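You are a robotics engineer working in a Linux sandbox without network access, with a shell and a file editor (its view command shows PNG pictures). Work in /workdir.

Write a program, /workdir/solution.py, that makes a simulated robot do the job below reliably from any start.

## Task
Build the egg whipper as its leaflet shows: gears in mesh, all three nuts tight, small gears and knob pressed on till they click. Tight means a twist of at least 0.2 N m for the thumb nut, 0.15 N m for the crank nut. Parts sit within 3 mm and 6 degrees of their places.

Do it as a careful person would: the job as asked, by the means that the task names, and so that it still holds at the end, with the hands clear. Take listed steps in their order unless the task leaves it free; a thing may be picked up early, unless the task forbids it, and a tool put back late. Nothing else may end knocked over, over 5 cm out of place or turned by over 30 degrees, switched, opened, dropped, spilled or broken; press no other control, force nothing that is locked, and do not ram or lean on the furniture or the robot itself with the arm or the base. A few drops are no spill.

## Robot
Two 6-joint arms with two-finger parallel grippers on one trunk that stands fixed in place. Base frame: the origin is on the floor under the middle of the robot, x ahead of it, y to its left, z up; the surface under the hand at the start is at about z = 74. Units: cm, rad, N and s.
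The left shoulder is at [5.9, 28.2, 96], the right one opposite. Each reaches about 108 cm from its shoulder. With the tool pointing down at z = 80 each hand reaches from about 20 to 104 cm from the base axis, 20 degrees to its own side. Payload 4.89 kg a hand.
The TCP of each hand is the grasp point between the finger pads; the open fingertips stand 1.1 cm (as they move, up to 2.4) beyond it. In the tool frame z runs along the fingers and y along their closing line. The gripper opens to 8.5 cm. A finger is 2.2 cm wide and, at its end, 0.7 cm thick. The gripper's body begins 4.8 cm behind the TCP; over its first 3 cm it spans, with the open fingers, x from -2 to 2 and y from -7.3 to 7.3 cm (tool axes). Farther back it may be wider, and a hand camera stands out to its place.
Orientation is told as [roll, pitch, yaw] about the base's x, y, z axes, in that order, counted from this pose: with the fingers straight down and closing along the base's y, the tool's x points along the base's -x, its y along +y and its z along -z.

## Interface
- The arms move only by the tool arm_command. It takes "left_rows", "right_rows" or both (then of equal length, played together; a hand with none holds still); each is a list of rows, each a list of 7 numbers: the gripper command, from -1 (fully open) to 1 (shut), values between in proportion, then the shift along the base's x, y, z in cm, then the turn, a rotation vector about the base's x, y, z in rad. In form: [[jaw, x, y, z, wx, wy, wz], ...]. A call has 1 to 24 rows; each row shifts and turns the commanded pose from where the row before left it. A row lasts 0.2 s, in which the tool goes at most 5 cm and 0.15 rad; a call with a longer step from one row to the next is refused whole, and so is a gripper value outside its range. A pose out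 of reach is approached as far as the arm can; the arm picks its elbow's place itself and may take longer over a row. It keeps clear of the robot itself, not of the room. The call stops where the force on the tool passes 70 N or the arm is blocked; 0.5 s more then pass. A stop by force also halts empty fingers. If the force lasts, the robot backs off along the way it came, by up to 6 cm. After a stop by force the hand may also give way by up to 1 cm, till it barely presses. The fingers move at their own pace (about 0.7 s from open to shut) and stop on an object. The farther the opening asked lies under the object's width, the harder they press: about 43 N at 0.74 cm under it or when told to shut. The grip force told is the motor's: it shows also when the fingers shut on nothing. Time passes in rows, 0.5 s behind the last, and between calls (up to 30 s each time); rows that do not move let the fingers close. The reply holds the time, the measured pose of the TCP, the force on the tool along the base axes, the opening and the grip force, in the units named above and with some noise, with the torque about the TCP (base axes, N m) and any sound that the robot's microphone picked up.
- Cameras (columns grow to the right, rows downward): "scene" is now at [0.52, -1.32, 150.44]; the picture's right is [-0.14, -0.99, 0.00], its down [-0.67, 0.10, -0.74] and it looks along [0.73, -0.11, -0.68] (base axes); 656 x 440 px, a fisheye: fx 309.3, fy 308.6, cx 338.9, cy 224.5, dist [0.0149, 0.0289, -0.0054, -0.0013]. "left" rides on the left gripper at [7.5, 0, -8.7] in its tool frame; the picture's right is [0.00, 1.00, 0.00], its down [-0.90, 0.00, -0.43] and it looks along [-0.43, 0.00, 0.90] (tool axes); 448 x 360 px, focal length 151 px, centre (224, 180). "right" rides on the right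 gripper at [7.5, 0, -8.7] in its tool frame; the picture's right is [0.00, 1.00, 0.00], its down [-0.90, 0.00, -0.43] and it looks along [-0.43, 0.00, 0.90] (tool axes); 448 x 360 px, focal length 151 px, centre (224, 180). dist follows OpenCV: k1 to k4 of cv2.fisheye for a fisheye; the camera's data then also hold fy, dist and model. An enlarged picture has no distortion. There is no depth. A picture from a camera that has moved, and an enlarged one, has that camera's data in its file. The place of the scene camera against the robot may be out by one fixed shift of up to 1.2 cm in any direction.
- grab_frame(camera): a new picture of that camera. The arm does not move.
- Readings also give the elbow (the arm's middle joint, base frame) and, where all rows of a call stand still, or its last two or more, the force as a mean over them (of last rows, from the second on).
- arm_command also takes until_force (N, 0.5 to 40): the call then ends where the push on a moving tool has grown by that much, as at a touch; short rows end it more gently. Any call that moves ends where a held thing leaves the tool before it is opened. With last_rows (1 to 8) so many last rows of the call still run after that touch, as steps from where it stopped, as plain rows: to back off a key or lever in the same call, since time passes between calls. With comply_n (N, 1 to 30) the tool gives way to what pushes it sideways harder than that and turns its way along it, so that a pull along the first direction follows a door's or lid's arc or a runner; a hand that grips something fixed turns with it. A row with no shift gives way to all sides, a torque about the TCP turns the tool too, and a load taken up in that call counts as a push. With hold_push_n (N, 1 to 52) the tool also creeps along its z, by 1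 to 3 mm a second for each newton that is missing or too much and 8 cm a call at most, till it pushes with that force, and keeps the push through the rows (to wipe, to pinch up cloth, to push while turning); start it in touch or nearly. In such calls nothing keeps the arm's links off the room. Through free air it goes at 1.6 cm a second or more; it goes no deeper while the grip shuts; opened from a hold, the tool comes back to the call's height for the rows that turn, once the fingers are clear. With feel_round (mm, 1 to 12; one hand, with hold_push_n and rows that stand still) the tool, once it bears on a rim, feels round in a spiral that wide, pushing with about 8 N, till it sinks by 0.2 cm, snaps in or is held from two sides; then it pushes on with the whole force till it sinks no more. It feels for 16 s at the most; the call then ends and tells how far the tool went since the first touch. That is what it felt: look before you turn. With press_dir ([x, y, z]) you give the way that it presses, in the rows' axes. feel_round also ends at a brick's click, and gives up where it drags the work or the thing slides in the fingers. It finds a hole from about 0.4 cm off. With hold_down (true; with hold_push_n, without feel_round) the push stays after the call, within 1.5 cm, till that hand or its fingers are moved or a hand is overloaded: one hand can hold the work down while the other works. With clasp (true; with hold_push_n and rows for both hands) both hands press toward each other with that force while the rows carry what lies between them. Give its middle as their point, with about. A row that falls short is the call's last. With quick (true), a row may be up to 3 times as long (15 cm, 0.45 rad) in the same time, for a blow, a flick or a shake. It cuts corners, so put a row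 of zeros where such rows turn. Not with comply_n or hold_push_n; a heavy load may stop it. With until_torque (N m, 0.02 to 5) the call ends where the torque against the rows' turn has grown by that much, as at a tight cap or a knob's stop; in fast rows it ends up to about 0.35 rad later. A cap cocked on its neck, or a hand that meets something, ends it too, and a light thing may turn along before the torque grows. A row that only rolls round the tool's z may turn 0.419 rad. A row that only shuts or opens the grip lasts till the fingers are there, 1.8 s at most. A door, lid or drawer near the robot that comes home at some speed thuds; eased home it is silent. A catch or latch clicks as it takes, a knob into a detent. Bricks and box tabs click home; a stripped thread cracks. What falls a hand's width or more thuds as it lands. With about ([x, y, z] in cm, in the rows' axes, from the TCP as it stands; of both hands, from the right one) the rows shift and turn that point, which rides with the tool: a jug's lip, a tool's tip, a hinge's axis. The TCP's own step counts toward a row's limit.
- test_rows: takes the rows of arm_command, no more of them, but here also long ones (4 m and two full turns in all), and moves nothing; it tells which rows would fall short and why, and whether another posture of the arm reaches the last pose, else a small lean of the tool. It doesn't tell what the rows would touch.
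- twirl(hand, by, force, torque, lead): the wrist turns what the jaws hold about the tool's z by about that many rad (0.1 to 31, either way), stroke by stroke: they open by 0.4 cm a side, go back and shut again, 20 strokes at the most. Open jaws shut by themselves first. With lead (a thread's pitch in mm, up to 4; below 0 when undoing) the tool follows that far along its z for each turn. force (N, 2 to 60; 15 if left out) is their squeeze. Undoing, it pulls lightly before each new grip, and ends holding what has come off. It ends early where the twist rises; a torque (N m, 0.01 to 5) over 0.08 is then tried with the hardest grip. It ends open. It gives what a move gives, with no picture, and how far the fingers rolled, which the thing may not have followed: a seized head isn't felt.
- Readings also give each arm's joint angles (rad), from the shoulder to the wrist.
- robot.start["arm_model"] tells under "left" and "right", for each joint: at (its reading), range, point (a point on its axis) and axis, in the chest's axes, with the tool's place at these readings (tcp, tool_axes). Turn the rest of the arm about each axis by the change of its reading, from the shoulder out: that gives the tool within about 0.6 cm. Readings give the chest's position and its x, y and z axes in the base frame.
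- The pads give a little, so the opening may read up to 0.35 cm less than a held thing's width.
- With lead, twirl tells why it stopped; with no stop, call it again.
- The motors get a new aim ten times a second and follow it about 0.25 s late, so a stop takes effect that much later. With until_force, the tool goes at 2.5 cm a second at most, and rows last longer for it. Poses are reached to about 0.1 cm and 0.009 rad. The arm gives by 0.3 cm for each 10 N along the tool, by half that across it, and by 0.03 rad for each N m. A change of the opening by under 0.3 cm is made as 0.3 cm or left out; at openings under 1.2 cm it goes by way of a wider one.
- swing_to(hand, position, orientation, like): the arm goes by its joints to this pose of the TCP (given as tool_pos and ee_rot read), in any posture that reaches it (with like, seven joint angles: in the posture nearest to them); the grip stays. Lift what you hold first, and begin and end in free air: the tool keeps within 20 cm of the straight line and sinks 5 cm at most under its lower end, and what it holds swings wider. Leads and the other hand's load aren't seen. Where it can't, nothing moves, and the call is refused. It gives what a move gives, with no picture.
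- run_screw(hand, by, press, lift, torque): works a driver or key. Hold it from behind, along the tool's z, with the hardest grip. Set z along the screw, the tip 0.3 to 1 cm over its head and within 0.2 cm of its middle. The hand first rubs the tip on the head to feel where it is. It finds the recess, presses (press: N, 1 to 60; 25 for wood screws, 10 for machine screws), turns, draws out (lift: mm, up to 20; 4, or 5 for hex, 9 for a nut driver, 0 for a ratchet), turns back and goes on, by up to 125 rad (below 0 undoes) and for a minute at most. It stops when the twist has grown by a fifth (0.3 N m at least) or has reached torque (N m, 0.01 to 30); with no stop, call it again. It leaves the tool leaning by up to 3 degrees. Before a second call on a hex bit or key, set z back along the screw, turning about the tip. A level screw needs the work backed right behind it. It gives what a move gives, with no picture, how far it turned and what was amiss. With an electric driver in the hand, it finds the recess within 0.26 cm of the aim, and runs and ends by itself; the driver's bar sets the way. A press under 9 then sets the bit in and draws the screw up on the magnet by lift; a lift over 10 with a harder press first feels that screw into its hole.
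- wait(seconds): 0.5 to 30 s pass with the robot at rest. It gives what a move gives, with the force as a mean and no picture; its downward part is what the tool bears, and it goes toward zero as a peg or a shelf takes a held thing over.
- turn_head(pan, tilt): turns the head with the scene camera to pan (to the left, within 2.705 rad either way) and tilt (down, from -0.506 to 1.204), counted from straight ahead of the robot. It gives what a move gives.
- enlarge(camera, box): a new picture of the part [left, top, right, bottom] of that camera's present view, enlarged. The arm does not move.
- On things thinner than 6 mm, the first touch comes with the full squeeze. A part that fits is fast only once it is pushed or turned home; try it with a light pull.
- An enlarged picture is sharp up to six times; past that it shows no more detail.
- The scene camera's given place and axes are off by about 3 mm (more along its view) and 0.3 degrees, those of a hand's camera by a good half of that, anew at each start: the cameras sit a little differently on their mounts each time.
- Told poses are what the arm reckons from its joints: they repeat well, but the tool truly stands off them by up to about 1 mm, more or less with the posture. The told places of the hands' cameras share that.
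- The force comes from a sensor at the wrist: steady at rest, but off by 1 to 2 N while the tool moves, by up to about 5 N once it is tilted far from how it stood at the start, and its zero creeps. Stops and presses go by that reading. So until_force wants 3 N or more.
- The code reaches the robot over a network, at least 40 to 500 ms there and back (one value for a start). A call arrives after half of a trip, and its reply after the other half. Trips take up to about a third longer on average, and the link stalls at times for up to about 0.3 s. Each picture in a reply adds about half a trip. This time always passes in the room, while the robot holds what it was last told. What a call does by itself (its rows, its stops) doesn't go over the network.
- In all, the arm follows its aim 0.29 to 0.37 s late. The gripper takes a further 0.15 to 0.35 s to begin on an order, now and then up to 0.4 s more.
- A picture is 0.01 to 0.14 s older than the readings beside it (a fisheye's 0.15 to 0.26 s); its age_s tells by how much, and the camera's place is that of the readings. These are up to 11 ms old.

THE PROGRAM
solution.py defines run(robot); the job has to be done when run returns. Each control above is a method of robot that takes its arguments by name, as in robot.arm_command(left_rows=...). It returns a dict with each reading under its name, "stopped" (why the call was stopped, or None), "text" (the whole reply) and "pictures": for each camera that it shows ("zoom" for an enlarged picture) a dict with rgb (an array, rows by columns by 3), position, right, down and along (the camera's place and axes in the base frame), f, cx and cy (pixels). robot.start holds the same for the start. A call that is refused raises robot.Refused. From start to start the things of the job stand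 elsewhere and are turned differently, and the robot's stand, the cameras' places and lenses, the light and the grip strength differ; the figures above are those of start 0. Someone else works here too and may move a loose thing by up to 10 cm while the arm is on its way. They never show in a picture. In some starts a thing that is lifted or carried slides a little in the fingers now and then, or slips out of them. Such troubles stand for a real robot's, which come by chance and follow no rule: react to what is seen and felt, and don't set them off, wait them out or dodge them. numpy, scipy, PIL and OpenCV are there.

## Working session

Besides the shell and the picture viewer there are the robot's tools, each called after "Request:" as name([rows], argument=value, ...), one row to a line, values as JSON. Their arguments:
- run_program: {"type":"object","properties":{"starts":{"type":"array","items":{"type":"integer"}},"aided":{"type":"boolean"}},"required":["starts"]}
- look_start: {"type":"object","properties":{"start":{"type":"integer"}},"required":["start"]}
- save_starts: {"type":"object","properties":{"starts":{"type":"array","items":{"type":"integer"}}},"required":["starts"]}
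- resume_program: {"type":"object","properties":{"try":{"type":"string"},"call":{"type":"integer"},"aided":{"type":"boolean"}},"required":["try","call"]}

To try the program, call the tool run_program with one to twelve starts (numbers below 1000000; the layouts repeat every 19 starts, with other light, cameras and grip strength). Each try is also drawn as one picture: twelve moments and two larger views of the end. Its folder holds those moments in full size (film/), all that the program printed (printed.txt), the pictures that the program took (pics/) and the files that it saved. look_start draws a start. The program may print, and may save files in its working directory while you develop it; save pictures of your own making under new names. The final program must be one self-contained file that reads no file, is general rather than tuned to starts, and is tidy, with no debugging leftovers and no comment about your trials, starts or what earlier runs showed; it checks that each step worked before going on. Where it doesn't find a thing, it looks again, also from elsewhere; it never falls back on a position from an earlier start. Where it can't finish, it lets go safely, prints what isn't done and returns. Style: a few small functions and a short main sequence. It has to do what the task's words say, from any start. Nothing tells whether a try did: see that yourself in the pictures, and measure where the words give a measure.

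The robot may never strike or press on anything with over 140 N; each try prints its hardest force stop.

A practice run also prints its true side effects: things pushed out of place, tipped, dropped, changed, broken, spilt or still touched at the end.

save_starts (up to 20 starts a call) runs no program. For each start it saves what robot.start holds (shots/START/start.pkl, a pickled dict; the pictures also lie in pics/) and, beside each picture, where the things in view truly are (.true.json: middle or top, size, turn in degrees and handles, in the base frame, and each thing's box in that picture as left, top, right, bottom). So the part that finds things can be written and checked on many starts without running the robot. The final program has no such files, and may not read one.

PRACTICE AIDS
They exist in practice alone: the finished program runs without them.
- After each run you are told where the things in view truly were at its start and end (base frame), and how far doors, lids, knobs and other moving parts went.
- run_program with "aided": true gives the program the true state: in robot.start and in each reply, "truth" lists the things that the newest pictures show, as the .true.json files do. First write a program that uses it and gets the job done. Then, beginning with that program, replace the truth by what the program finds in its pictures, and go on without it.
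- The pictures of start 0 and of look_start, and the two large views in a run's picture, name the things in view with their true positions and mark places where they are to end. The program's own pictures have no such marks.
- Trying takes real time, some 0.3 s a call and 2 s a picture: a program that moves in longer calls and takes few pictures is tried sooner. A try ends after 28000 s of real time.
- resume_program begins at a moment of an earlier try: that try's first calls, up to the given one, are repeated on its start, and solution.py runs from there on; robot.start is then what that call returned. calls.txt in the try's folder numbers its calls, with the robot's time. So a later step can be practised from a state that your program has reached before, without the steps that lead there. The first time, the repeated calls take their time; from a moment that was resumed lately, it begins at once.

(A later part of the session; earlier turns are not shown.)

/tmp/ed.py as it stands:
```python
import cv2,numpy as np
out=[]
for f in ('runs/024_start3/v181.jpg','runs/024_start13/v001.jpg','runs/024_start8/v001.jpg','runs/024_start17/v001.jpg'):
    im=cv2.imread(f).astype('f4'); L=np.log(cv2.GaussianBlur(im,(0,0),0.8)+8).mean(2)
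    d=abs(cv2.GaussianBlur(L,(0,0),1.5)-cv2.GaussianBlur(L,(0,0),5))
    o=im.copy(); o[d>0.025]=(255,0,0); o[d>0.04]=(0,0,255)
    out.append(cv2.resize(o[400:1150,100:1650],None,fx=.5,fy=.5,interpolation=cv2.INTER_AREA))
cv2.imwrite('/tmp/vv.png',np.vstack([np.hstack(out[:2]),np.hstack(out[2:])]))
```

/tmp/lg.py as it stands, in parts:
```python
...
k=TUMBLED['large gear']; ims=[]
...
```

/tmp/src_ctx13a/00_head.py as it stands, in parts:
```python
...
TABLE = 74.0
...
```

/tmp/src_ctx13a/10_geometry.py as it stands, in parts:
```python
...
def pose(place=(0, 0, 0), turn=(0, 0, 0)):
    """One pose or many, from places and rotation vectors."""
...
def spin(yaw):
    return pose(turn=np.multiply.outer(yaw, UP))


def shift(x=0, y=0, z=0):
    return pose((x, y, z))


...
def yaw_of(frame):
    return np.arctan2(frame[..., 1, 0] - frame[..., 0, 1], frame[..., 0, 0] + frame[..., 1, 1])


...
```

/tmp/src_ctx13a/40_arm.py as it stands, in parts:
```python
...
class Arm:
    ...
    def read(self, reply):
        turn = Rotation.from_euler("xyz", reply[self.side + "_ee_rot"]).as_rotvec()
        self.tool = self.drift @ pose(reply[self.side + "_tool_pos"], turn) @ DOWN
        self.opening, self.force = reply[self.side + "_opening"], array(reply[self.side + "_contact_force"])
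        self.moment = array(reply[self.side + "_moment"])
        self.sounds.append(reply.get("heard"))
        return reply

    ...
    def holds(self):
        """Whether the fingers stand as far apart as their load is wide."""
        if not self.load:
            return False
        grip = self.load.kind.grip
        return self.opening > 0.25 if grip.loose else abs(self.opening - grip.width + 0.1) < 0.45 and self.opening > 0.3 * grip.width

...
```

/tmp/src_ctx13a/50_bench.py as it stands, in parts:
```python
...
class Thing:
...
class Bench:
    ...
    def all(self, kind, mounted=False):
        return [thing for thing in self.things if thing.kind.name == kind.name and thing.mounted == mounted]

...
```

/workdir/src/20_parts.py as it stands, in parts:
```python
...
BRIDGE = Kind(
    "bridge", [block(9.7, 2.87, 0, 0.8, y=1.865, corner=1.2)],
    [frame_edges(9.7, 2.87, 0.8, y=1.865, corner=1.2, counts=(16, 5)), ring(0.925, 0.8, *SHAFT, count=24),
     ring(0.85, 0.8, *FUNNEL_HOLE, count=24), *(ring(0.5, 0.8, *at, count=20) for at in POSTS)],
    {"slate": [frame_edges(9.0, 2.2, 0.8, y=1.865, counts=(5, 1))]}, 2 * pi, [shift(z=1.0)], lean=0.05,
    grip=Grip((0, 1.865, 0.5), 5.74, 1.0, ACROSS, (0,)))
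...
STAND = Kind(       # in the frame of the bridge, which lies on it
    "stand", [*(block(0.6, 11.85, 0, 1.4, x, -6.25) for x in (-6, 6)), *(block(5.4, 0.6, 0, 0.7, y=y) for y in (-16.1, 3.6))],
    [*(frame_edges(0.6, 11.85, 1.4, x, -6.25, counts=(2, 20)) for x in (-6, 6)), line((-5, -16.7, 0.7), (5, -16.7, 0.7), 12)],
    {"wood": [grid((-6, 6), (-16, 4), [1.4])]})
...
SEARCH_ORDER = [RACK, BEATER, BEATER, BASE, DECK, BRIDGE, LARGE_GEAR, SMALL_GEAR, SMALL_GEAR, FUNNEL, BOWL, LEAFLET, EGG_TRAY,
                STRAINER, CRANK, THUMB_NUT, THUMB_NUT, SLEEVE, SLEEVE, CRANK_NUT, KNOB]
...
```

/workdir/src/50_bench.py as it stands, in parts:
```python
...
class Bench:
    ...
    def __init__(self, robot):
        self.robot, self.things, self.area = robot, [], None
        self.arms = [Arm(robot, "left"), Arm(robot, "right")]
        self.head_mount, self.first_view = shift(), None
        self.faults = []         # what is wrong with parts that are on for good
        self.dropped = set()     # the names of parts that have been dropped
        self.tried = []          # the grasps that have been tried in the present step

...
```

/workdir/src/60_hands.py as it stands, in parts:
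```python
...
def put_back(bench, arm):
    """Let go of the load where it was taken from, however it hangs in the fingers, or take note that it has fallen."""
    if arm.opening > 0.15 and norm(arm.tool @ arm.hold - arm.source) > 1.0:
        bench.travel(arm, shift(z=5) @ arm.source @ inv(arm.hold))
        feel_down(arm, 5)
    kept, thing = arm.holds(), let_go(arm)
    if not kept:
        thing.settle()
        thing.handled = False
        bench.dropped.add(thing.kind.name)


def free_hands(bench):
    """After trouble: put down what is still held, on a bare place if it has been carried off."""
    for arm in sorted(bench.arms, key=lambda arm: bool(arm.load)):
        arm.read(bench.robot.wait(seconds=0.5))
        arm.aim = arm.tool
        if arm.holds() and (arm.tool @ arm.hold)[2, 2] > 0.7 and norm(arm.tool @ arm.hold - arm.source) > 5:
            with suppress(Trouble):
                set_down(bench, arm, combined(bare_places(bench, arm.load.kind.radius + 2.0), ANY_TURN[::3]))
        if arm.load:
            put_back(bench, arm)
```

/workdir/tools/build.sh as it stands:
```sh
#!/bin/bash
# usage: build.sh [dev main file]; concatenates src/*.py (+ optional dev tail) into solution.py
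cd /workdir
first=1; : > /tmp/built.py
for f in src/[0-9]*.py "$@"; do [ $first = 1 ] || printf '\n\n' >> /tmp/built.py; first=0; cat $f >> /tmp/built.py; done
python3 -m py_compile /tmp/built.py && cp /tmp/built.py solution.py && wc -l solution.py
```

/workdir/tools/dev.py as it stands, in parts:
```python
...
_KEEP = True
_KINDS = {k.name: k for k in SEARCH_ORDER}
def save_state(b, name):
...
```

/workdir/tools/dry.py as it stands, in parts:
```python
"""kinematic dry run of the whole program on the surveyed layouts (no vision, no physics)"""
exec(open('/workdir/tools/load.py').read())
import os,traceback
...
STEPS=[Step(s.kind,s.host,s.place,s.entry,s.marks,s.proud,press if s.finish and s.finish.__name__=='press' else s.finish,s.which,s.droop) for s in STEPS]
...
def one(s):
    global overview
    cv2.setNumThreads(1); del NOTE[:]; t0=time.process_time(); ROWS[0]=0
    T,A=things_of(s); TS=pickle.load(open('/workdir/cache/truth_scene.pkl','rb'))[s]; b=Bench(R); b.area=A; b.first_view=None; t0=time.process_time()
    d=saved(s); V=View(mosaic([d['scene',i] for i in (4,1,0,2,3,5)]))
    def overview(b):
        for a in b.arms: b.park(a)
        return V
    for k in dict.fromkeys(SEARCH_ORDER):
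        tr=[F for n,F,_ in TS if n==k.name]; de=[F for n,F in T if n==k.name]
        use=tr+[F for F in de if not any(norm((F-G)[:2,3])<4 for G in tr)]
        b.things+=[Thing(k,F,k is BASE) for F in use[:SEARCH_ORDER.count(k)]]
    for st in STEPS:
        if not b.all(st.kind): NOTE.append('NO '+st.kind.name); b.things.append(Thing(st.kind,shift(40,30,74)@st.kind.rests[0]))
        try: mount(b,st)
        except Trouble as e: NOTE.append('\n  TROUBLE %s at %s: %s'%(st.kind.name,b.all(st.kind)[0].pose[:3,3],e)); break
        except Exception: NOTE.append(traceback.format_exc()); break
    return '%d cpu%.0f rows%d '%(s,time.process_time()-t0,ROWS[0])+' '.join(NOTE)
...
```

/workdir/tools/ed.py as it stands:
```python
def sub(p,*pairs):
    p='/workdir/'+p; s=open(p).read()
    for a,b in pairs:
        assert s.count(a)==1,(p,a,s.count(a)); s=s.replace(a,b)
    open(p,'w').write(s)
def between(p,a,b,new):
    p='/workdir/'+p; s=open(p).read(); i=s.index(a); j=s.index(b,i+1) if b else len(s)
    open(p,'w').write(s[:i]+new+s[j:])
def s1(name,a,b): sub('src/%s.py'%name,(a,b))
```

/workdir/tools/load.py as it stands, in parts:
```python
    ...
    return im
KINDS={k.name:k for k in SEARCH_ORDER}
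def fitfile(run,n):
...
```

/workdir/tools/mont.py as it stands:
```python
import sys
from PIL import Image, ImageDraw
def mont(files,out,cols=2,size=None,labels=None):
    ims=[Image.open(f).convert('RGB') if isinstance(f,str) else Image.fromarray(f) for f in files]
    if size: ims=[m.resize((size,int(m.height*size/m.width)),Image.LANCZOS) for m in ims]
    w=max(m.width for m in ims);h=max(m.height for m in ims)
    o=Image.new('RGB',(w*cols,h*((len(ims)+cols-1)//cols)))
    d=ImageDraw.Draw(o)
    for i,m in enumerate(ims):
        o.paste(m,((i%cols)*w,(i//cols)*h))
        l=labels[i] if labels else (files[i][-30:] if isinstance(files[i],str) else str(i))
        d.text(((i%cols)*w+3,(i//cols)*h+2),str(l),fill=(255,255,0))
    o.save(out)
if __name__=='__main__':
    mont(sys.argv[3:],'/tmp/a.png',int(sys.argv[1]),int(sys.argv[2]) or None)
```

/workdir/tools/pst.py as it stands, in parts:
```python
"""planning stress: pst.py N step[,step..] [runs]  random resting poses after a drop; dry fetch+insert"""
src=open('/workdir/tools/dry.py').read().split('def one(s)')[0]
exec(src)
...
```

View /tmp/vv.png

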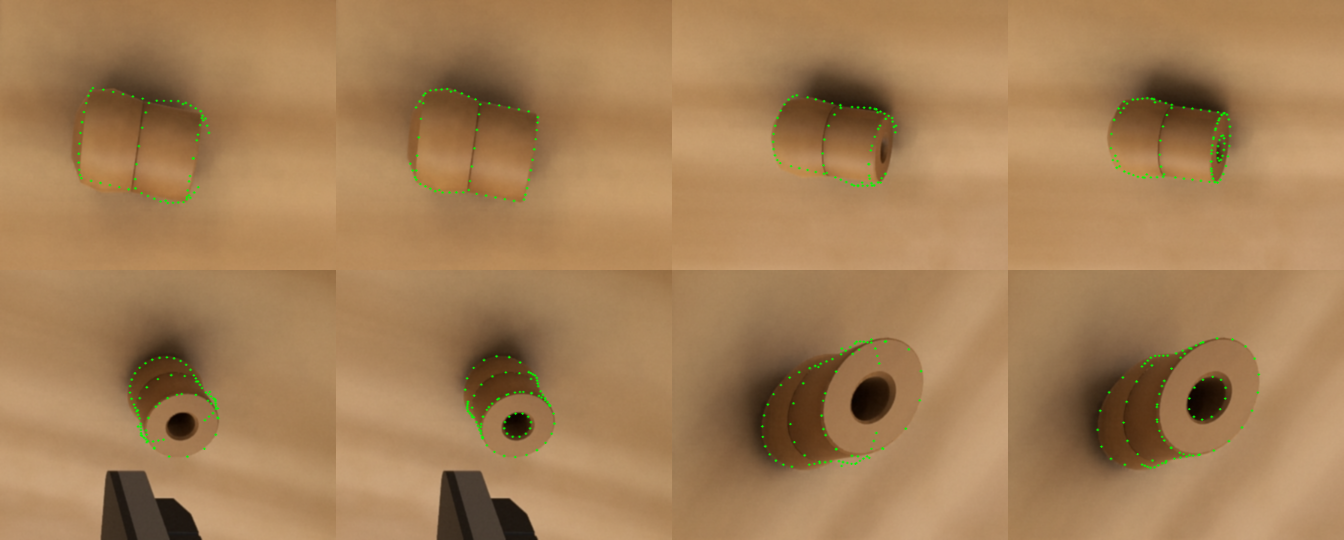

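```bash
cd /workdir; cat > /tmp/e.py <<'E'
exec(open('/workdir/tools/ed.py').read())
s1('60_hands','''        thing.handled = False
        bench.dropped.add(thing.kind.name)
''','''        thing.handled = False
''')
s1('60_hands','''        arm.aim = arm.tool
        if arm.holds() and''','''        arm.aim = arm.tool
        if arm.load:
            bench.dropped.add(arm.load.kind.name)
        if arm.holds() and''')
s1('50_bench','''# the names of parts that have been dropped''','''# the names of parts that may have been dropped or upset''')
sub('tools/dev.py',("for k in SEARCH_ORDER}","for k in SEARCH_ORDER + [STAND]}"))
sub('tools/load.py',("KINDS={k.name:k for k in SEARCH_ORDER}","KINDS={k.name:k for k in SEARCH_ORDER+[STAND]}"))
sub('tools/dry.py',("    for st in STEPS:\n        if not b.all","    for t in b.all(BRIDGE): b.things.append(Thing(STAND,shift(*t.pose[:2,3],TABLE)@spin(yaw_of(t.pose))))\n    for st in STEPS:\n        if not b.all"))
E
python3 /tmp/e.py
time OMP_NUM_THREADS=1 python3 tools/dry.py | cut -c1-260
```

```text
0 cpu23 rows1116 r l r r r r r l l l l l l l l39 relay(knob 56,34->37,33 up) l r r
1 cpu24 rows1094 r l r r r r r l l l l l l l l39 relay(knob 60,39->35,14 up) l r r
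2 cpu21 rows1230 r l r r r r r l l l l NO thumb nut l l r l32 relay(knob 86,2->74,34 up) l r r20
3 cpu25 rows1132 r l r r l r r l l l l NO thumb nut l l l l39 relay(knob 85,41->75,43 up) l r r
4 cpu22 rows1145 r l r r r r r l l l l l l l l39 relay(knob 70,43->53,42 up) l r r
5 cpu21 rows1249 r l r r r r r l l l l relay(thumb nut 95,14->40,9 up) l l r l l39 relay(knob 63,30->47,22 up) l r r
6 cpu21 rows1189 r l r r r r relay(small gear 97,-36->51,-18 up) r r l l l l l l l l39 relay(knob 96,27->46,0 up) r r r29
7 cpu22 rows1122 r l r r r r r l l l l l l l l32 relay(knob 80,22->55,35 up) l r r
8 cpu23 rows1117 r l r r r r l l l l l l l r l39 relay(knob 72,48->44,29 up) l r r
9 cpu26 rows1102 r l r r r r r l l l l l l l l39 relay(knob 89,18->58,33 up) l r r
10 cpu24 rows1066 r l r r r r r l l l l l l l l49 relay(knob 65,37->47,7 up) l r r
11 cpu22 rows1134 r l r r r r r l l l l l l NO crank nut l l39 relay(knob 83,26->49,34 up) l r r
12 cpu21 rows1197 r l r r r r r l l l l l r l l39 relay(knob 82,27->56,29 up) l r r
13 cpu23 rows1063 r l r r r r r l l l l l l l l r r
14 cpu24 rows1162 r l r r20 r r r r l l l l l l relay(crank nut 95,24->47,27 up) l l39 relay(knob 86,22->42,22 up) l r r
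15 cpu31 rows1240 r l r r r r relay(small gear 100,-42->54,-38 up) r r l l l l l l l r relay(knob 84,-2->46,-15 lying) r39 relay(knob 46,-15->46,-25 up) r r r
16 cpu21 rows1141 r l r r r r r l l l l l l r l39 relay(knob 91,21->58,34 up) l r r
17 cpu23 rows1310 r l r l r relay(small gear 96,-31->39,-22 up) r r r l l l l l r l l49 relay(knob 57,44->48,26 up) l r r
18 cpu22 rows1135 r l r r r r r l l l l r r r l49 relay(knob 64,29->81,20 up) l r r
real	3m44.086s
user	7m19.657s
sys	0m1.456s
```

```bash
cd /workdir; tools/build.sh tools/dev.py; df -h /workdir | tail -1; du -sh runs
```

```text
1945 solution.py
/dev/vda        252G   31G   51G  38% /
29G	runs
```

Request:
run_program(starts=[121,122,123,124,125,126,127,128,129,130])

```text
start 121: the program ran to its end; ended at 7 s after 9 calls; force stops 0; side effects: none; picture: runs/041_start121/film.png
truly, at the start (base frame, cm): whipper base middle [52.5, -5.0, 81.2], turned -172.0 degrees; whipper bowl middle [46.7, -23.9, 77.8], turned 18.0 degrees; gear deck middle [38.1, 23.9, 76.0], turned 78.0 degrees; bridge plate middle [64.7, 21.3, 75.8], turned -96.0 degrees; beater middle [83.6, -30.7, 78.2], turned 99.0 degrees; beater middle [37.0, -37.6, 78.2], turned -140.0 degrees; large gear middle [73.6, -9.2, 78.5], turned 13.0 degrees; spacer sleeve middle [47.1, 38.1, 75.3], turned -176.0 degrees; spacer sleeve middle [71.9, 32.7, 75.3], turned -27.0 degrees; crank arm middle [67.1, 3.2, 75.2], turned 82.0 degrees; funnel middle [79.7, -48.6, 77.3], turned 151.0 degrees; yolk strainer middle [93.6, -43.3, 74.9], turned -134.0 degrees; small gear middle [64.2, -24.3, 74.8], turned -6.0 degrees; small gear middle [61.9, -41.4, 74.8], turned 144.0 degrees; thumb nut middle [79.4, 29.4, 74.8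], turned -37.0 degrees; thumb nut middle [46.0, 46.4, 74.8], turned -1.0 degrees
truly, at the end (base frame, cm): whipper base middle [52.5, -5.0, 81.2], turned -172.0 degrees; whipper bowl middle [46.7, -23.9, 77.8], turned 18.0 degrees; gear deck middle [38.1, 23.9, 76.0], turned 78.0 degrees; bridge plate middle [64.7, 21.3, 75.8], turned -96.0 degrees; beater middle [83.6, -30.7, 78.2], turned 99.0 degrees; beater middle [37.0, -37.6, 78.2], turned -140.0 degrees; large gear middle [73.6, -9.2, 78.5], turned 13.0 degrees; spacer sleeve middle [47.1, 38.1, 75.3], turned -176.0 degrees; spacer sleeve middle [71.9, 32.7, 75.3], turned -27.0 degrees; crank arm middle [67.1, 3.2, 75.2], turned 82.0 degrees; funnel middle [79.7, -48.6, 77.3], turned 151.0 degrees; yolk strainer middle [93.6, -43.3, 74.9], turned -134.0 degrees; small gear middle [64.2, -24.3, 74.8], turned -6.0 degrees; small gear middle [61.9, -41.4, 74.8], turned 144.0 degrees; thumb nut middle [79.4, 29.4, 74.8], turned -37.0 degrees; thumb nut middle [46.0, 46.4, 74.8], turned -1.0 degrees
, 3]); save_state(b, 'cal')
    ~~~~~~~~~~~^^^
  File "solution.py", line 1174, in take_stock
    bench.things = survey(view, bench.area)
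                   ~~~~~~^^^^^^^^^^^^^^^^^^
  File "solution.py", line 1070, in survey
    things += [Thing(STAND, frame)] * (support > 0.2)
              ~~~~~~~~~~~~~~~~~~~~~~^~~~~~~~~~~~~~~~~
TypeError: can't multiply sequence by non-int of type 'numpy.bool'

start 122: the program ran to its end; ended at 8 s after 9 calls; force stops 0; side effects: none; picture: runs/041_start122/film.png
truly, at the start (base frame, cm): whipper base middle [71.0, -1.5, 81.2], turned -91.0 degrees; whipper bowl middle [70.2, -21.1, 77.8], turned -85.0 degrees; gear deck middle [66.9, 25.7, 76.6], turned -86.0 degrees; bridge plate middle [79.9, 26.6, 75.8], turned -86.0 degrees; beater middle [90.3, -28.3, 78.2], turned -171.0 degrees; beater middle [90.6, -13.8, 78.2], turned -76.0 degrees; large gear middle [84.5, 8.6, 78.5], turned -92.0 degrees; spacer sleeve middle [61.2, 40.6, 75.3], turned 33.0 degrees; spacer sleeve middle [57.6, 10.7, 75.3], turned 94.0 degrees; crank arm middle [42.3, 6.4, 75.2], turned 84.0 degrees; funnel middle [58.3, -35.1, 77.3], turned 9.0 degrees; yolk strainer middle [95.3, -46.1, 74.9], turned -176.0 degrees; small gear middle [53.9, -15.7, 74.8], turned 163.0 degrees; small gear middle [66.6, -33.5, 74.8], turned -122.0 degrees; thumb nut middle [54.4, 38.3, 74.8], turned -71.0 degrees; thumb nut middle [91.1, 24.9, 74.8], turned 115.0 degrees
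truly, at the end (base frame, cm): whipper base middle [71.0, -1.5, 81.2], turned -91.0 degrees; whipper bowl middle [70.2, -21.1, 77.8], turned -85.0 degrees; gear deck middle [66.9, 25.7, 76.6], turned -86.0 degrees; bridge plate middle [79.9, 26.6, 75.8], turned -86.0 degrees; beater middle [90.3, -28.3, 78.2], turned -171.0 degrees; beater middle [90.6, -13.8, 78.2], turned -76.0 degrees; large gear middle [84.5, 8.6, 78.5], turned -92.0 degrees; spacer sleeve middle [61.2, 40.6, 75.3], turned 33.0 degrees; spacer sleeve middle [57.6, 10.7, 75.3], turned 94.0 degrees; crank arm middle [42.3, 6.4, 75.2], turned 84.0 degrees; funnel middle [58.3, -35.1, 77.3], turned 9.0 degrees; yolk strainer middle [95.3, -46.1, 74.9], turned -176.0 degrees; small gear middle [53.9, -15.7, 74.8], turned 163.0 degrees; small gear middle [66.6, -33.5, 74.8], turned -122.0 degrees; thumb nut middle [54.4, 38.3, 74.8], turned -71.0 degrees; thumb nut middle [91.1, 24.9, 74.8], turned 115.0 degrees
, 3]); save_state(b, 'cal')
    ~~~~~~~~~~~^^^
  File "solution.py", line 1174, in take_stock
    bench.things = survey(view, bench.area)
                   ~~~~~~^^^^^^^^^^^^^^^^^^
  File "solution.py", line 1070, in survey
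    things += [Thing(STAND, frame)] * (support > 0.2)
              ~~~~~~~~~~~~~~~~~~~~~~^~~~~~~~~~~~~~~~~
TypeError: can't multiply sequence by non-int of type 'numpy.bool'

start 123: the program ran to its end; ended at 10 s after 9 calls; force stops 0; side effects: none; picture: runs/041_start123/film.png
truly, at the start (base frame, cm): whipper base middle [59.4, -4.1, 81.2], turned -94.0 degrees; whipper bowl middle [46.4, -24.0, 77.8], turned -99.0 degrees; gear deck middle [43.1, 35.4, 75.2], turned 91.0 degrees; bridge plate middle [75.5, 20.8, 75.8], turned -84.0 degrees; beater middle [58.3, -24.4, 78.2], turned 122.0 degrees; beater middle [86.8, -42.7, 78.2], turned -118.0 degrees; large gear middle [75.1, -4.5, 78.5], turned -104.0 degrees; spacer sleeve middle [67.1, 38.3, 75.3], turned 139.0 degrees; spacer sleeve middle [41.4, 2.3, 75.3], turned -105.0 degrees; crank arm middle [76.3, 5.2, 75.2], turned -161.0 degrees; funnel middle [63.0, -32.3, 77.3], turned -100.0 degrees; yolk strainer middle [79.0, -48.6, 74.9], turned -90.0 degrees; small gear middle [42.0, -36.1, 74.8], turned -105.0 degrees; small gear middle [94.7, -34.9, 74.8], turned 160.0 degrees; thumb nut middle [45.0, 22.4, 74.8], turned 167.0 degrees; thumb nut middle [61.8, 43.5, 74.8], turned 6.0 degrees
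truly, at the end (base frame, cm): whipper base middle [59.4, -4.1, 81.2], turned -94.0 degrees; whipper bowl middle [46.4, -24.0, 77.8], turned -99.0 degrees; gear deck middle [43.1, 35.4, 75.2], turned 91.0 degrees; bridge plate middle [75.5, 20.8, 75.8], turned -84.0 degrees; beater middle [58.3, -24.4, 78.2], turned 122.0 degrees; beater middle [86.8, -42.7, 78.2], turned -118.0 degrees; large gear middle [75.1, -4.5, 78.5], turned -104.0 degrees; spacer sleeve middle [67.1, 38.3, 75.3], turned 139.0 degrees; spacer sleeve middle [41.4, 2.3, 75.3], turned -105.0 degrees; crank arm middle [76.3, 5.2, 75.2], turned -161.0 degrees; funnel middle [63.0, -32.3, 77.3], turned -100.0 degrees; yolk strainer middle [79.0, -48.6, 74.9], turned -90.0 degrees; small gear middle [42.0, -36.1, 74.8], turned -105.0 degrees; small gear middle [94.7, -34.9, 74.8], turned 160.0 degrees; thumb nut middle [45.0, 22.4, 74.8], turned 167.0 degrees; thumb nut middle [61.8, 43.5, 74.8], turned 6.0 degrees
, 3]); save_state(b, 'cal')
    ~~~~~~~~~~~^^^
  File "solution.py", line 1174, in take_stock
    bench.things = survey(view, bench.area)
                   ~~~~~~^^^^^^^^^^^^^^^^^^
  File "solution.py", line 1070, in survey
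    things += [Thing(STAND, frame)] * (support > 0.2)
              ~~~~~~~~~~~~~~~~~~~~~~^~~~~~~~~~~~~~~~~
TypeError: can't multiply sequence by non-int of type 'numpy.bool'

start 124: the program ran to its end; ended at 9 s after 9 calls; force stops 0; side effects: none; picture: runs/041_start124/film.png
truly, at the start (base frame, cm): whipper base middle [63.8, -5.4, 81.2], turned -86.0 degrees; whipper bowl middle [45.1, -15.9, 77.8], turned 125.0 degrees; gear deck middle [67.0, 18.9, 76.6], turned -94.0 degrees; bridge plate middle [80.1, 18.0, 75.8], turned -94.0 degrees; beater middle [58.4, -20.7, 78.2], turned 60.0 degrees; beater middle [90.0, -34.1, 78.2], turned -100.0 degrees; large gear middle [81.1, -10.4, 78.5], turned 118.0 degrees; spacer sleeve middle [48.4, 16.5, 75.3], turned -46.0 degrees; spacer sleeve middle [55.5, 21.8, 75.3], turned 131.0 degrees; crank arm middle [83.2, 2.7, 75.2], turned -86.0 degrees; funnel middle [44.1, -37.9, 77.3], turned -175.0 degrees; yolk strainer middle [84.5, -50.4, 74.9], turned -68.0 degrees; small gear middle [59.6, -34.0, 74.8], turned -27.0 degrees; small gear middle [97.2, -46.0, 74.8], turned -21.0 degrees; thumb nut middle [88.8, 20.4, 74.8], turned 0.0 degrees; thumb nut middle [93.7, 29.0, 74.8], turned 63.0 degrees
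truly, at the end (base frame, cm): whipper base middle [63.8, -5.4, 81.2], turned -86.0 degrees; whipper bowl middle [45.1, -15.9, 77.8], turned 125.0 degrees; gear deck middle [67.0, 18.9, 76.6], turned -94.0 degrees; bridge plate middle [80.1, 18.0, 75.8], turned -94.0 degrees; beater middle [58.4, -20.7, 78.2], turned 60.0 degrees; beater middle [90.0, -34.1, 78.2], turned -100.0 degrees; large gear middle [81.1, -10.4, 78.5], turned 118.0 degrees; spacer sleeve middle [48.4, 16.5, 75.3], turned -46.0 degrees; spacer sleeve middle [55.5, 21.8, 75.3], turned 131.0 degrees; crank arm middle [83.2, 2.7, 75.2], turned -86.0 degrees; funnel middle [44.1, -37.9, 77.3], turned -175.0 degrees; yolk strainer middle [84.5, -50.4, 74.9], turned -68.0 degrees; small gear middle [59.6, -34.0, 74.8], turned -27.0 degrees; small gear middle [97.2, -46.0, 74.8], turned -21.0 degrees; thumb nut middle [88.8, 20.4, 74.8], turned 0.0 degrees; thumb nut middle [93.7, 29.0, 74.8], turned 63.0 degrees
, 3]); save_state(b, 'cal')
    ~~~~~~~~~~~^^^
  File "solution.py", line 1174, in take_stock
    bench.things = survey(view, bench.area)
                   ~~~~~~^^^^^^^^^^^^^^^^^^
  File "solution.py", line 1070, in survey
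    things += [Thing(STAND, frame)] * (support > 0.2)
              ~~~~~~~~~~~~~~~~~~~~~~^~~~~~~~~~~~~~~~~
TypeError: can't multiply sequence by non-int of type 'numpy.bool'

start 125: the program ran to its end; ended at 8 s after 9 calls; force stops 0; side effects: none; picture: runs/041_start125/film.png
truly, at the start (base frame, cm): whipper base middle [50.6, -5.2, 81.2], turned 97.0 degrees; whipper bowl middle [58.8, -26.8, 77.8], turned -113.0 degrees; gear deck middle [34.9, 29.5, 76.1], turned 123.0 degrees; bridge plate middle [70.0, 15.8, 75.8], turned -98.0 degrees; beater middle [41.7, -20.9, 78.2], turned -37.0 degrees; beater middle [82.2, -53.3, 78.2], turned -159.0 degrees; large gear middle [66.2, -7.7, 78.5], turned 112.0 degrees; spacer sleeve middle [33.4, 0.5, 75.3], turned -152.0 degrees; spacer sleeve middle [58.5, 33.0, 75.3], turned -19.0 degrees; crank arm middle [78.1, 20.7, 75.2], turned -102.0 degrees; funnel middle [74.0, -38.8, 80.1], turned -92.0 degrees; yolk strainer middle [88.6, -41.3, 74.9], turned -117.0 degrees; small gear middle [60.5, -40.6, 74.8], turned 134.0 degrees; small gear middle [87.2, -31.6, 74.8], turned -80.0 degrees; thumb nut middle [77.2, 30.0, 74.8], turned -132.0 degrees; thumb nut middle [65.8, 34.9, 74.8], turned 163.0 degrees
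truly, at the end (base frame, cm): whipper base middle [50.6, -5.2, 81.2], turned 97.0 degrees; whipper bowl middle [58.8, -26.8, 77.8], turned -113.0 degrees; gear deck middle [34.9, 29.5, 76.1], turned 123.0 degrees; bridge plate middle [70.0, 15.8, 75.8], turned -98.0 degrees; beater middle [41.7, -20.9, 78.2], turned -37.0 degrees; beater middle [82.2, -53.3, 78.2], turned -159.0 degrees; large gear middle [66.2, -7.7, 78.5], turned 112.0 degrees; spacer sleeve middle [33.4, 0.5, 75.3], turned -152.0 degrees; spacer sleeve middle [58.5, 33.0, 75.3], turned -19.0 degrees; crank arm middle [78.1, 20.7, 75.2], turned -102.0 degrees; funnel middle [74.0, -38.8, 80.1], turned -92.0 degrees; yolk strainer middle [88.6, -41.3, 74.9], turned -117.0 degrees; small gear middle [60.5, -40.6, 74.8], turned 134.0 degrees; small gear middle [87.2, -31.6, 74.8], turned -80.0 degrees; thumb nut middle [77.2, 30.0, 74.8], turned -132.0 degrees; thumb nut middle [65.8, 34.9, 74.8], turned 163.0 degrees
, 3]); save_state(b, 'cal')
    ~~~~~~~~~~~^^^
  File "solution.py", line 1174, in take_stock
    bench.things = survey(view, bench.area)
                   ~~~~~~^^^^^^^^^^^^^^^^^^
  File "solution.py", line 1070, in survey
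    things += [Thing(STAND, frame)] * (support > 0.2)
              ~~~~~~~~~~~~~~~~~~~~~~^~~~~~~~~~~~~~~~~
TypeError: can't multiply sequence by non-int of type 'numpy.bool'

start 126: the program ran to its end; ended at 9 s after 9 calls; force stops 0; side effects: none; picture: runs/041_start126/film.png
truly, at the start (base frame, cm): whipper base middle [48.5, -9.6, 81.2], turned -11.0 degrees; whipper bowl middle [59.7, -33.3, 77.8], turned -98.0 degrees; gear deck middle [47.8, 11.4, 76.6], turned 13.0 degrees; bridge plate middle [64.9, 11.8, 75.8], turned -94.0 degrees; beater middle [73.5, -31.3, 79.0], turned -88.0 degrees; beater middle [60.4, -46.6, 78.2], turned -164.0 degrees; large gear middle [66.6, -16.8, 78.5], turned 99.0 degrees; spacer sleeve middle [44.9, 25.6, 75.3], turned 147.0 degrees; spacer sleeve middle [68.4, 25.1, 75.3], turned 32.0 degrees; crank arm middle [74.7, -2.1, 75.2], turned 70.0 degrees; funnel middle [92.9, -46.0, 77.3], turned 175.0 degrees; yolk strainer middle [93.2, -36.4, 74.9], turned -135.0 degrees; small gear middle [36.3, -27.6, 74.8], turned -119.0 degrees; small gear middle [84.3, -36.3, 74.8], turned 48.0 degrees; thumb nut middle [70.4, 37.7, 74.8], turned -78.0 degrees; thumb nut middle [65.5, 36.9, 74.8], turned 91.0 degrees
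truly, at the end (base frame, cm): whipper base middle [48.5, -9.6, 81.2], turned -11.0 degrees; whipper bowl middle [59.7, -33.3, 77.8], turned -98.0 degrees; gear deck middle [47.8, 11.4, 76.6], turned 13.0 degrees; bridge plate middle [64.9, 11.8, 75.8], turned -94.0 degrees; beater middle [73.5, -31.3, 79.0], turned -88.0 degrees; beater middle [60.4, -46.6, 78.2], turned -164.0 degrees; large gear middle [66.6, -16.8, 78.5], turned 99.0 degrees; spacer sleeve middle [44.9, 25.6, 75.3], turned 147.0 degrees; spacer sleeve middle [68.4, 25.1, 75.3], turned 32.0 degrees; crank arm middle [74.7, -2.1, 75.2], turned 70.0 degrees; funnel middle [92.9, -46.0, 77.3], turned 175.0 degrees; yolk strainer middle [93.2, -36.4, 74.9], turned -135.0 degrees; small gear middle [36.3, -27.6, 74.8], turned -119.0 degrees; small gear middle [84.3, -36.3, 74.8], turned 48.0 degrees; thumb nut middle [70.4, 37.7, 74.8], turned -78.0 degrees; thumb nut middle [65.5, 36.9, 74.8], turned 91.0 degrees
, 3]); save_state(b, 'cal')
    ~~~~~~~~~~~^^^
  File "solution.py", line 1174, in take_stock
    bench.things = survey(view, bench.area)
                   ~~~~~~^^^^^^^^^^^^^^^^^^
  File "solution.py", line 1070, in survey
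    things += [Thing(STAND, frame)] * (support > 0.2)
              ~~~~~~~~~~~~~~~~~~~~~~^~~~~~~~~~~~~~~~~
TypeError: can't multiply sequence by non-int of type 'numpy.bool'

start 127: the program ran to its end; ended at 12 s after 9 calls; force stops 0; side effects: none; picture: runs/041_start127/film.png
truly, at the start (base frame, cm): whipper base middle [52.0, -2.4, 81.2], turned 173.0 degrees; whipper bowl middle [63.6, -30.6, 77.8], turned -75.0 degrees; gear deck middle [62.7, 18.9, 76.6], turned -88.0 degrees; bridge plate middle [75.8, 19.4, 75.8], turned -88.0 degrees; beater middle [52.5, -15.7, 78.2], turned -44.0 degrees; beater middle [87.2, -54.8, 78.2], turned 1.0 degrees; large gear middle [73.5, -4.5, 78.5], turned 104.0 degrees; spacer sleeve middle [40.4, 25.1, 75.3], turned 117.0 degrees; spacer sleeve middle [52.4, 14.7, 75.3], turned -93.0 degrees; crank arm middle [65.3, 31.9, 75.2], turned -178.0 degrees; funnel middle [96.2, -32.3, 77.3], turned 74.0 degrees; yolk strainer middle [96.7, -45.7, 74.9], turned 126.0 degrees; small gear middle [49.0, -42.0, 74.8], turned -108.0 degrees; small gear middle [45.1, -27.2, 74.8], turned -104.0 degrees; thumb nut middle [49.0, 43.4, 74.8], turned -64.0 degrees; thumb nut middle [45.4, 13.7, 74.8], turned -89.0 degrees
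truly, at the end (base frame, cm): whipper base middle [52.0, -2.4, 81.2], turned 173.0 degrees; whipper bowl middle [63.6, -30.6, 77.8], turned -75.0 degrees; gear deck middle [62.7, 18.9, 76.6], turned -88.0 degrees; bridge plate middle [75.8, 19.4, 75.8], turned -88.0 degrees; beater middle [52.5, -15.7, 78.2], turned -44.0 degrees; beater middle [87.2, -54.8, 78.2], turned 1.0 degrees; large gear middle [73.5, -4.5, 78.5], turned 104.0 degrees; spacer sleeve middle [40.4, 25.1, 75.3], turned 117.0 degrees; spacer sleeve middle [52.4, 14.7, 75.3], turned -93.0 degrees; crank arm middle [65.3, 31.9, 75.2], turned -178.0 degrees; funnel middle [96.2, -32.3, 77.3], turned 74.0 degrees; yolk strainer middle [96.7, -45.7, 74.9], turned 126.0 degrees; small gear middle [49.0, -42.0, 74.8], turned -108.0 degrees; small gear middle [45.1, -27.2, 74.8], turned -104.0 degrees; thumb nut middle [49.0, 43.4, 74.8], turned -64.0 degrees; thumb nut middle [45.4, 13.7, 74.8], turned -89.0 degrees
, 3]); save_state(b, 'cal')
    ~~~~~~~~~~~^^^
  File "solution.py", line 1174, in take_stock
    bench.things = survey(view, bench.area)
                   ~~~~~~^^^^^^^^^^^^^^^^^^
  File "solution.py", line 1070, in survey
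    things += [Thing(STAND, frame)] * (support > 0.2)
              ~~~~~~~~~~~~~~~~~~~~~~^~~~~~~~~~~~~~~~~
TypeError: can't multiply sequence by non-int of type 'numpy.bool'

start 128: the program ran to its end; ended at 11 s after 9 calls; force stops 0; side effects: none; picture: runs/041_start128/film.png
truly, at the start (base frame, cm): whipper base middle [66.6, -2.3, 81.2], turned -89.0 degrees; whipper bowl middle [63.1, -30.4, 77.8], turned -84.0 degrees; gear deck middle [58.9, 41.6, 75.2], turned -21.0 degrees; bridge plate middle [75.2, 19.9, 75.8], turned -91.0 degrees; beater middle [85.3, -24.9, 78.2], turned -69.0 degrees; beater middle [103.0, -33.1, 78.2], turned 174.0 degrees; large gear middle [80.2, -12.0, 78.5], turned -86.0 degrees; spacer sleeve middle [46.4, 0.2, 75.3], turned -154.0 degrees; spacer sleeve middle [50.4, 12.2, 75.3], turned -8.0 degrees; crank arm middle [81.8, 5.6, 75.2], turned 6.0 degrees; funnel middle [77.5, -34.3, 80.1], turned -90.0 degrees; yolk strainer middle [86.9, -37.7, 74.9], turned 92.0 degrees; small gear middle [42.0, -20.9, 74.8], turned -178.0 degrees; small gear middle [45.7, -10.0, 74.8], turned 53.0 degrees; thumb nut middle [93.2, 31.8, 74.8], turned -59.0 degrees; thumb nut middle [71.0, 43.4, 74.8], turned 7.0 degrees
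truly, at the end (base frame, cm): whipper base middle [66.6, -2.3, 81.2], turned -89.0 degrees; whipper bowl middle [63.1, -30.4, 77.8], turned -84.0 degrees; gear deck middle [58.9, 41.6, 75.2], turned -21.0 degrees; bridge plate middle [75.2, 19.9, 75.8], turned -91.0 degrees; beater middle [85.3, -24.9, 78.2], turned -69.0 degrees; beater middle [103.0, -33.1, 78.2], turned 174.0 degrees; large gear middle [80.2, -12.0, 78.5], turned -86.0 degrees; spacer sleeve middle [46.4, 0.2, 75.3], turned -154.0 degrees; spacer sleeve middle [50.4, 12.2, 75.3], turned -8.0 degrees; crank arm middle [81.8, 5.6, 75.2], turned 6.0 degrees; funnel middle [77.5, -34.3, 80.1], turned -90.0 degrees; yolk strainer middle [86.9, -37.7, 74.9], turned 92.0 degrees; small gear middle [42.0, -20.9, 74.8], turned -178.0 degrees; small gear middle [45.7, -10.0, 74.8], turned 53.0 degrees; thumb nut middle [93.2, 31.8, 74.8], turned -59.0 degrees; thumb nut middle [71.0, 43.4, 74.8], turned 7.0 degrees
, 3]); save_state(b, 'cal')
    ~~~~~~~~~~~^^^
  File "solution.py", line 1174, in take_stock
    bench.things = survey(view, bench.area)
                   ~~~~~~^^^^^^^^^^^^^^^^^^
  File "solution.py", line 1070, in survey
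    things += [Thing(STAND, frame)] * (support > 0.2)
              ~~~~~~~~~~~~~~~~~~~~~~^~~~~~~~~~~~~~~~~
TypeError: can't multiply sequence by non-int of type 'numpy.bool'

start 129: the program ran to its end; ended at 7 s after 9 calls; force stops 0; side effects: none; picture: runs/041_start129/film.png
truly, at the start (base frame, cm): whipper base middle [61.1, -6.4, 81.2], turned -90.0 degrees; whipper bowl middle [59.7, -24.8, 77.8], turned -91.0 degrees; gear deck middle [48.4, 17.8, 76.2], turned -7.0 degrees; bridge plate middle [72.3, 20.0, 75.8], turned -93.0 degrees; beater middle [70.9, -37.9, 78.2], turned -122.0 degrees; beater middle [93.4, -30.6, 78.2], turned 5.0 degrees; large gear middle [83.0, -11.2, 78.5], turned -82.0 degrees; spacer sleeve middle [79.8, 31.8, 75.3], turned 71.0 degrees; spacer sleeve middle [68.6, 41.8, 75.3], turned 90.0 degrees; crank arm middle [74.5, 3.1, 75.2], turned 97.0 degrees; funnel middle [79.7, -34.3, 80.1], turned -94.0 degrees; yolk strainer middle [44.0, -35.6, 74.9], turned 50.0 degrees; small gear middle [41.2, -3.0, 74.8], turned -154.0 degrees; small gear middle [101.1, -42.4, 74.8], turned -114.0 degrees; thumb nut middle [82.2, 21.7, 74.8], turned -46.0 degrees; thumb nut middle [48.5, 37.1, 74.8], turned 54.0 degrees
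truly, at the end (base frame, cm): whipper base middle [61.1, -6.4, 81.2], turned -90.0 degrees; whipper bowl middle [59.7, -24.8, 77.8], turned -91.0 degrees; gear deck middle [48.4, 17.8, 76.2], turned -7.0 degrees; bridge plate middle [72.3, 20.0, 75.8], turned -93.0 degrees; beater middle [70.9, -37.9, 78.2], turned -122.0 degrees; beater middle [93.4, -30.6, 78.2], turned 5.0 degrees; large gear middle [83.0, -11.2, 78.5], turned -82.0 degrees; spacer sleeve middle [79.8, 31.8, 75.3], turned 71.0 degrees; spacer sleeve middle [68.6, 41.8, 75.3], turned 90.0 degrees; crank arm middle [74.5, 3.1, 75.2], turned 97.0 degrees; funnel middle [79.7, -34.3, 80.1], turned -94.0 degrees; yolk strainer middle [44.0, -35.6, 74.9], turned 50.0 degrees; small gear middle [41.2, -3.0, 74.8], turned -154.0 degrees; small gear middle [101.1, -42.4, 74.8], turned -114.0 degrees; thumb nut middle [82.2, 21.7, 74.8], turned -46.0 degrees; thumb nut middle [48.5, 37.1, 74.8], turned 54.0 degrees
, 3]); save_state(b, 'cal')
    ~~~~~~~~~~~^^^
  File "solution.py", line 1174, in take_stock
    bench.things = survey(view, bench.area)
                   ~~~~~~^^^^^^^^^^^^^^^^^^
  File "solution.py", line 1070, in survey
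    things += [Thing(STAND, frame)] * (support > 0.2)
              ~~~~~~~~~~~~~~~~~~~~~~^~~~~~~~~~~~~~~~~
TypeError: can't multiply sequence by non-int of type 'numpy.bool'

start 130: the program ran to its end; ended at 7 s after 9 calls; force stops 0; side effects: none; picture: runs/041_start130/film.png
truly, at the start (base frame, cm): whipper base middle [67.6, -6.0, 81.2], turned -87.0 degrees; whipper bowl middle [64.5, -29.6, 77.8], turned -96.0 degrees; gear deck middle [54.1, 13.7, 76.5], turned -178.0 degrees; bridge plate middle [74.5, 17.1, 75.8], turned -93.0 degrees; beater middle [53.4, -20.4, 78.2], turned 6.0 degrees; beater middle [42.2, -28.3, 78.2], turned -126.0 degrees; large gear middle [50.2, -10.8, 78.5], turned 17.0 degrees; spacer sleeve middle [83.9, 23.8, 75.3], turned -60.0 degrees; spacer sleeve middle [73.3, 43.9, 75.3], turned 133.0 degrees; crank arm middle [85.7, 2.3, 75.2], turned -105.0 degrees; funnel middle [91.1, -31.7, 77.3], turned 123.0 degrees; yolk strainer middle [91.8, -46.1, 74.9], turned 52.0 degrees; small gear middle [46.8, -41.8, 74.8], turned -15.0 degrees; small gear middle [61.6, -41.7, 74.8], turned 93.0 degrees; thumb nut middle [70.0, 31.7, 74.8], turned 159.0 degrees; thumb nut middle [86.0, 35.0, 74.8], turned 120.0 degrees
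truly, at the end (base frame, cm): whipper base middle [67.6, -6.0, 81.2], turned -87.0 degrees; whipper bowl middle [64.5, -29.6, 77.8], turned -96.0 degrees; gear deck middle [54.1, 13.7, 76.5], turned -178.0 degrees; bridge plate middle [74.5, 17.1, 75.8], turned -93.0 degrees; beater middle [53.4, -20.4, 78.2], turned 6.0 degrees; beater middle [42.2, -28.3, 78.2], turned -126.0 degrees; large gear middle [50.2, -10.8, 78.5], turned 17.0 degrees; spacer sleeve middle [83.9, 23.8, 75.3], turned -60.0 degrees; spacer sleeve middle [73.3, 43.9, 75.3], turned 133.0 degrees; crank arm middle [85.7, 2.3, 75.2], turned -105.0 degrees; funnel middle [91.1, -31.7, 77.3], turned 123.0 degrees; yolk strainer middle [91.8, -46.1, 74.9], turned 52.0 degrees; small gear middle [46.8, -41.8, 74.8], turned -15.0 degrees; small gear middle [61.6, -41.7, 74.8], turned 93.0 degrees; thumb nut middle [70.0, 31.7, 74.8], turned 159.0 degrees; thumb nut middle [86.0, 35.0, 74.8], turned 120.0 degrees
, 3]); save_state(b, 'cal')
    ~~~~~~~~~~~^^^
  File "solution.py", line 1174, in take_stock
    bench.things = survey(view, bench.area)
                   ~~~~~~^^^^^^^^^^^^^^^^^^
  File "solution.py", line 1070, in survey
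    things += [Thing(STAND, frame)] * (support > 0.2)
              ~~~~~~~~~~~~~~~~~~~~~~^~~~~~~~~~~~~~~~~
TypeError: can't multiply sequence by non-int of type 'numpy.bool'
```

```bash
cd /workdir; grep -nE "\] \* [a-z(]|\) \* \((kind|thing|support)" src/*.py | cut -c1-190
```

```text
src/30_vision.py:31:        points = edges[..., :3] + edges[..., 9:] * unit(aside)
src/30_vision.py:34:        faces = ((edges[..., 6:9] * back).sum(-1) >= 0) & (norm(aside, axis=-1) > 0.2)
src/30_vision.py:35:        return pixels, along[..., ::-1] * array([-1, 1], "f4"), faces & self.shows(pixels)
src/30_vision.py:147:    return grain[..., 0] * (normal[..., 0] ** 2 - normal[..., 1] ** 2) + grain[..., 1] * 2 * normal.prod(-1)
src/30_vision.py:210:                rates = colours[best] * (0.15 + edge_score(view, thinned(kind.edges, 48), poses, step))
src/30_vision.py:237:            inside = distance(start + array([share.T for share in shares])[..., None] * way, [one]).min(0)
src/30_vision.py:245:    across = pixels[:, None] + offsets[:, None] * normal[:, None]
src/30_vision.py:252:    return offsets[best[1]] + between.clip(-0.5, 0.5), peak[best] * (merit[best] > 0)
src/30_vision.py:268:                gaps, weights, widths = [*gaps, *gap], [*weights, *(strength / 12).clip(max=1)], widths + [width] * len(gap)
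src/30_vision.py:288:    runs_along = agreement(sample(view.grain(1), pixels + gap[:, None] * normal), normal) > 0.03
src/30_vision.py:297:    points = rows[:, :3] + 1.1 * rows[:, 9:] * unit(np.cross(rows[:, 3:6], view.eye - rows[:, :3]))
src/40_arm.py:76:        return np.arctan2((tools[..., :3, 1] * fifth).sum(-1), -(tools[..., :3, 0] * fifth).sum(-1))
src/40_arm.py:104:            poses = start + share[:, None, None] * (end - start)
src/50_bench.py:97:            plans.append(np.r_[[ends[0]], pose(array(backs)[:, None] * inward + (height - ends[:, 2:3, 3]).clip(0) * UP) @ ends, [goal]])
src/55_finding.py:24:        things += [Thing(STAND, frame)] * (support > 0.2)
src/55_finding.py:221:        as_left = [Thing(bench.looks(thing.kind), thing.pose, handled=True)] * (thing.handled and reach < 5)
src/60_hands.py:52:    openings = [kind.grip.width + 1.3] + [max(kind.grip.width - 2.4, 0)] * kind.grip.loose
src/60_hands.py:183:    places += [shift(*thing.middle[:2], TABLE)] * (thing.handled and not stands)
src/70_steps.py:93:            arm.follow([arm.aim] * rows, hold_push_n=8, press_dir=[0, 0, -1], **feeling)
```

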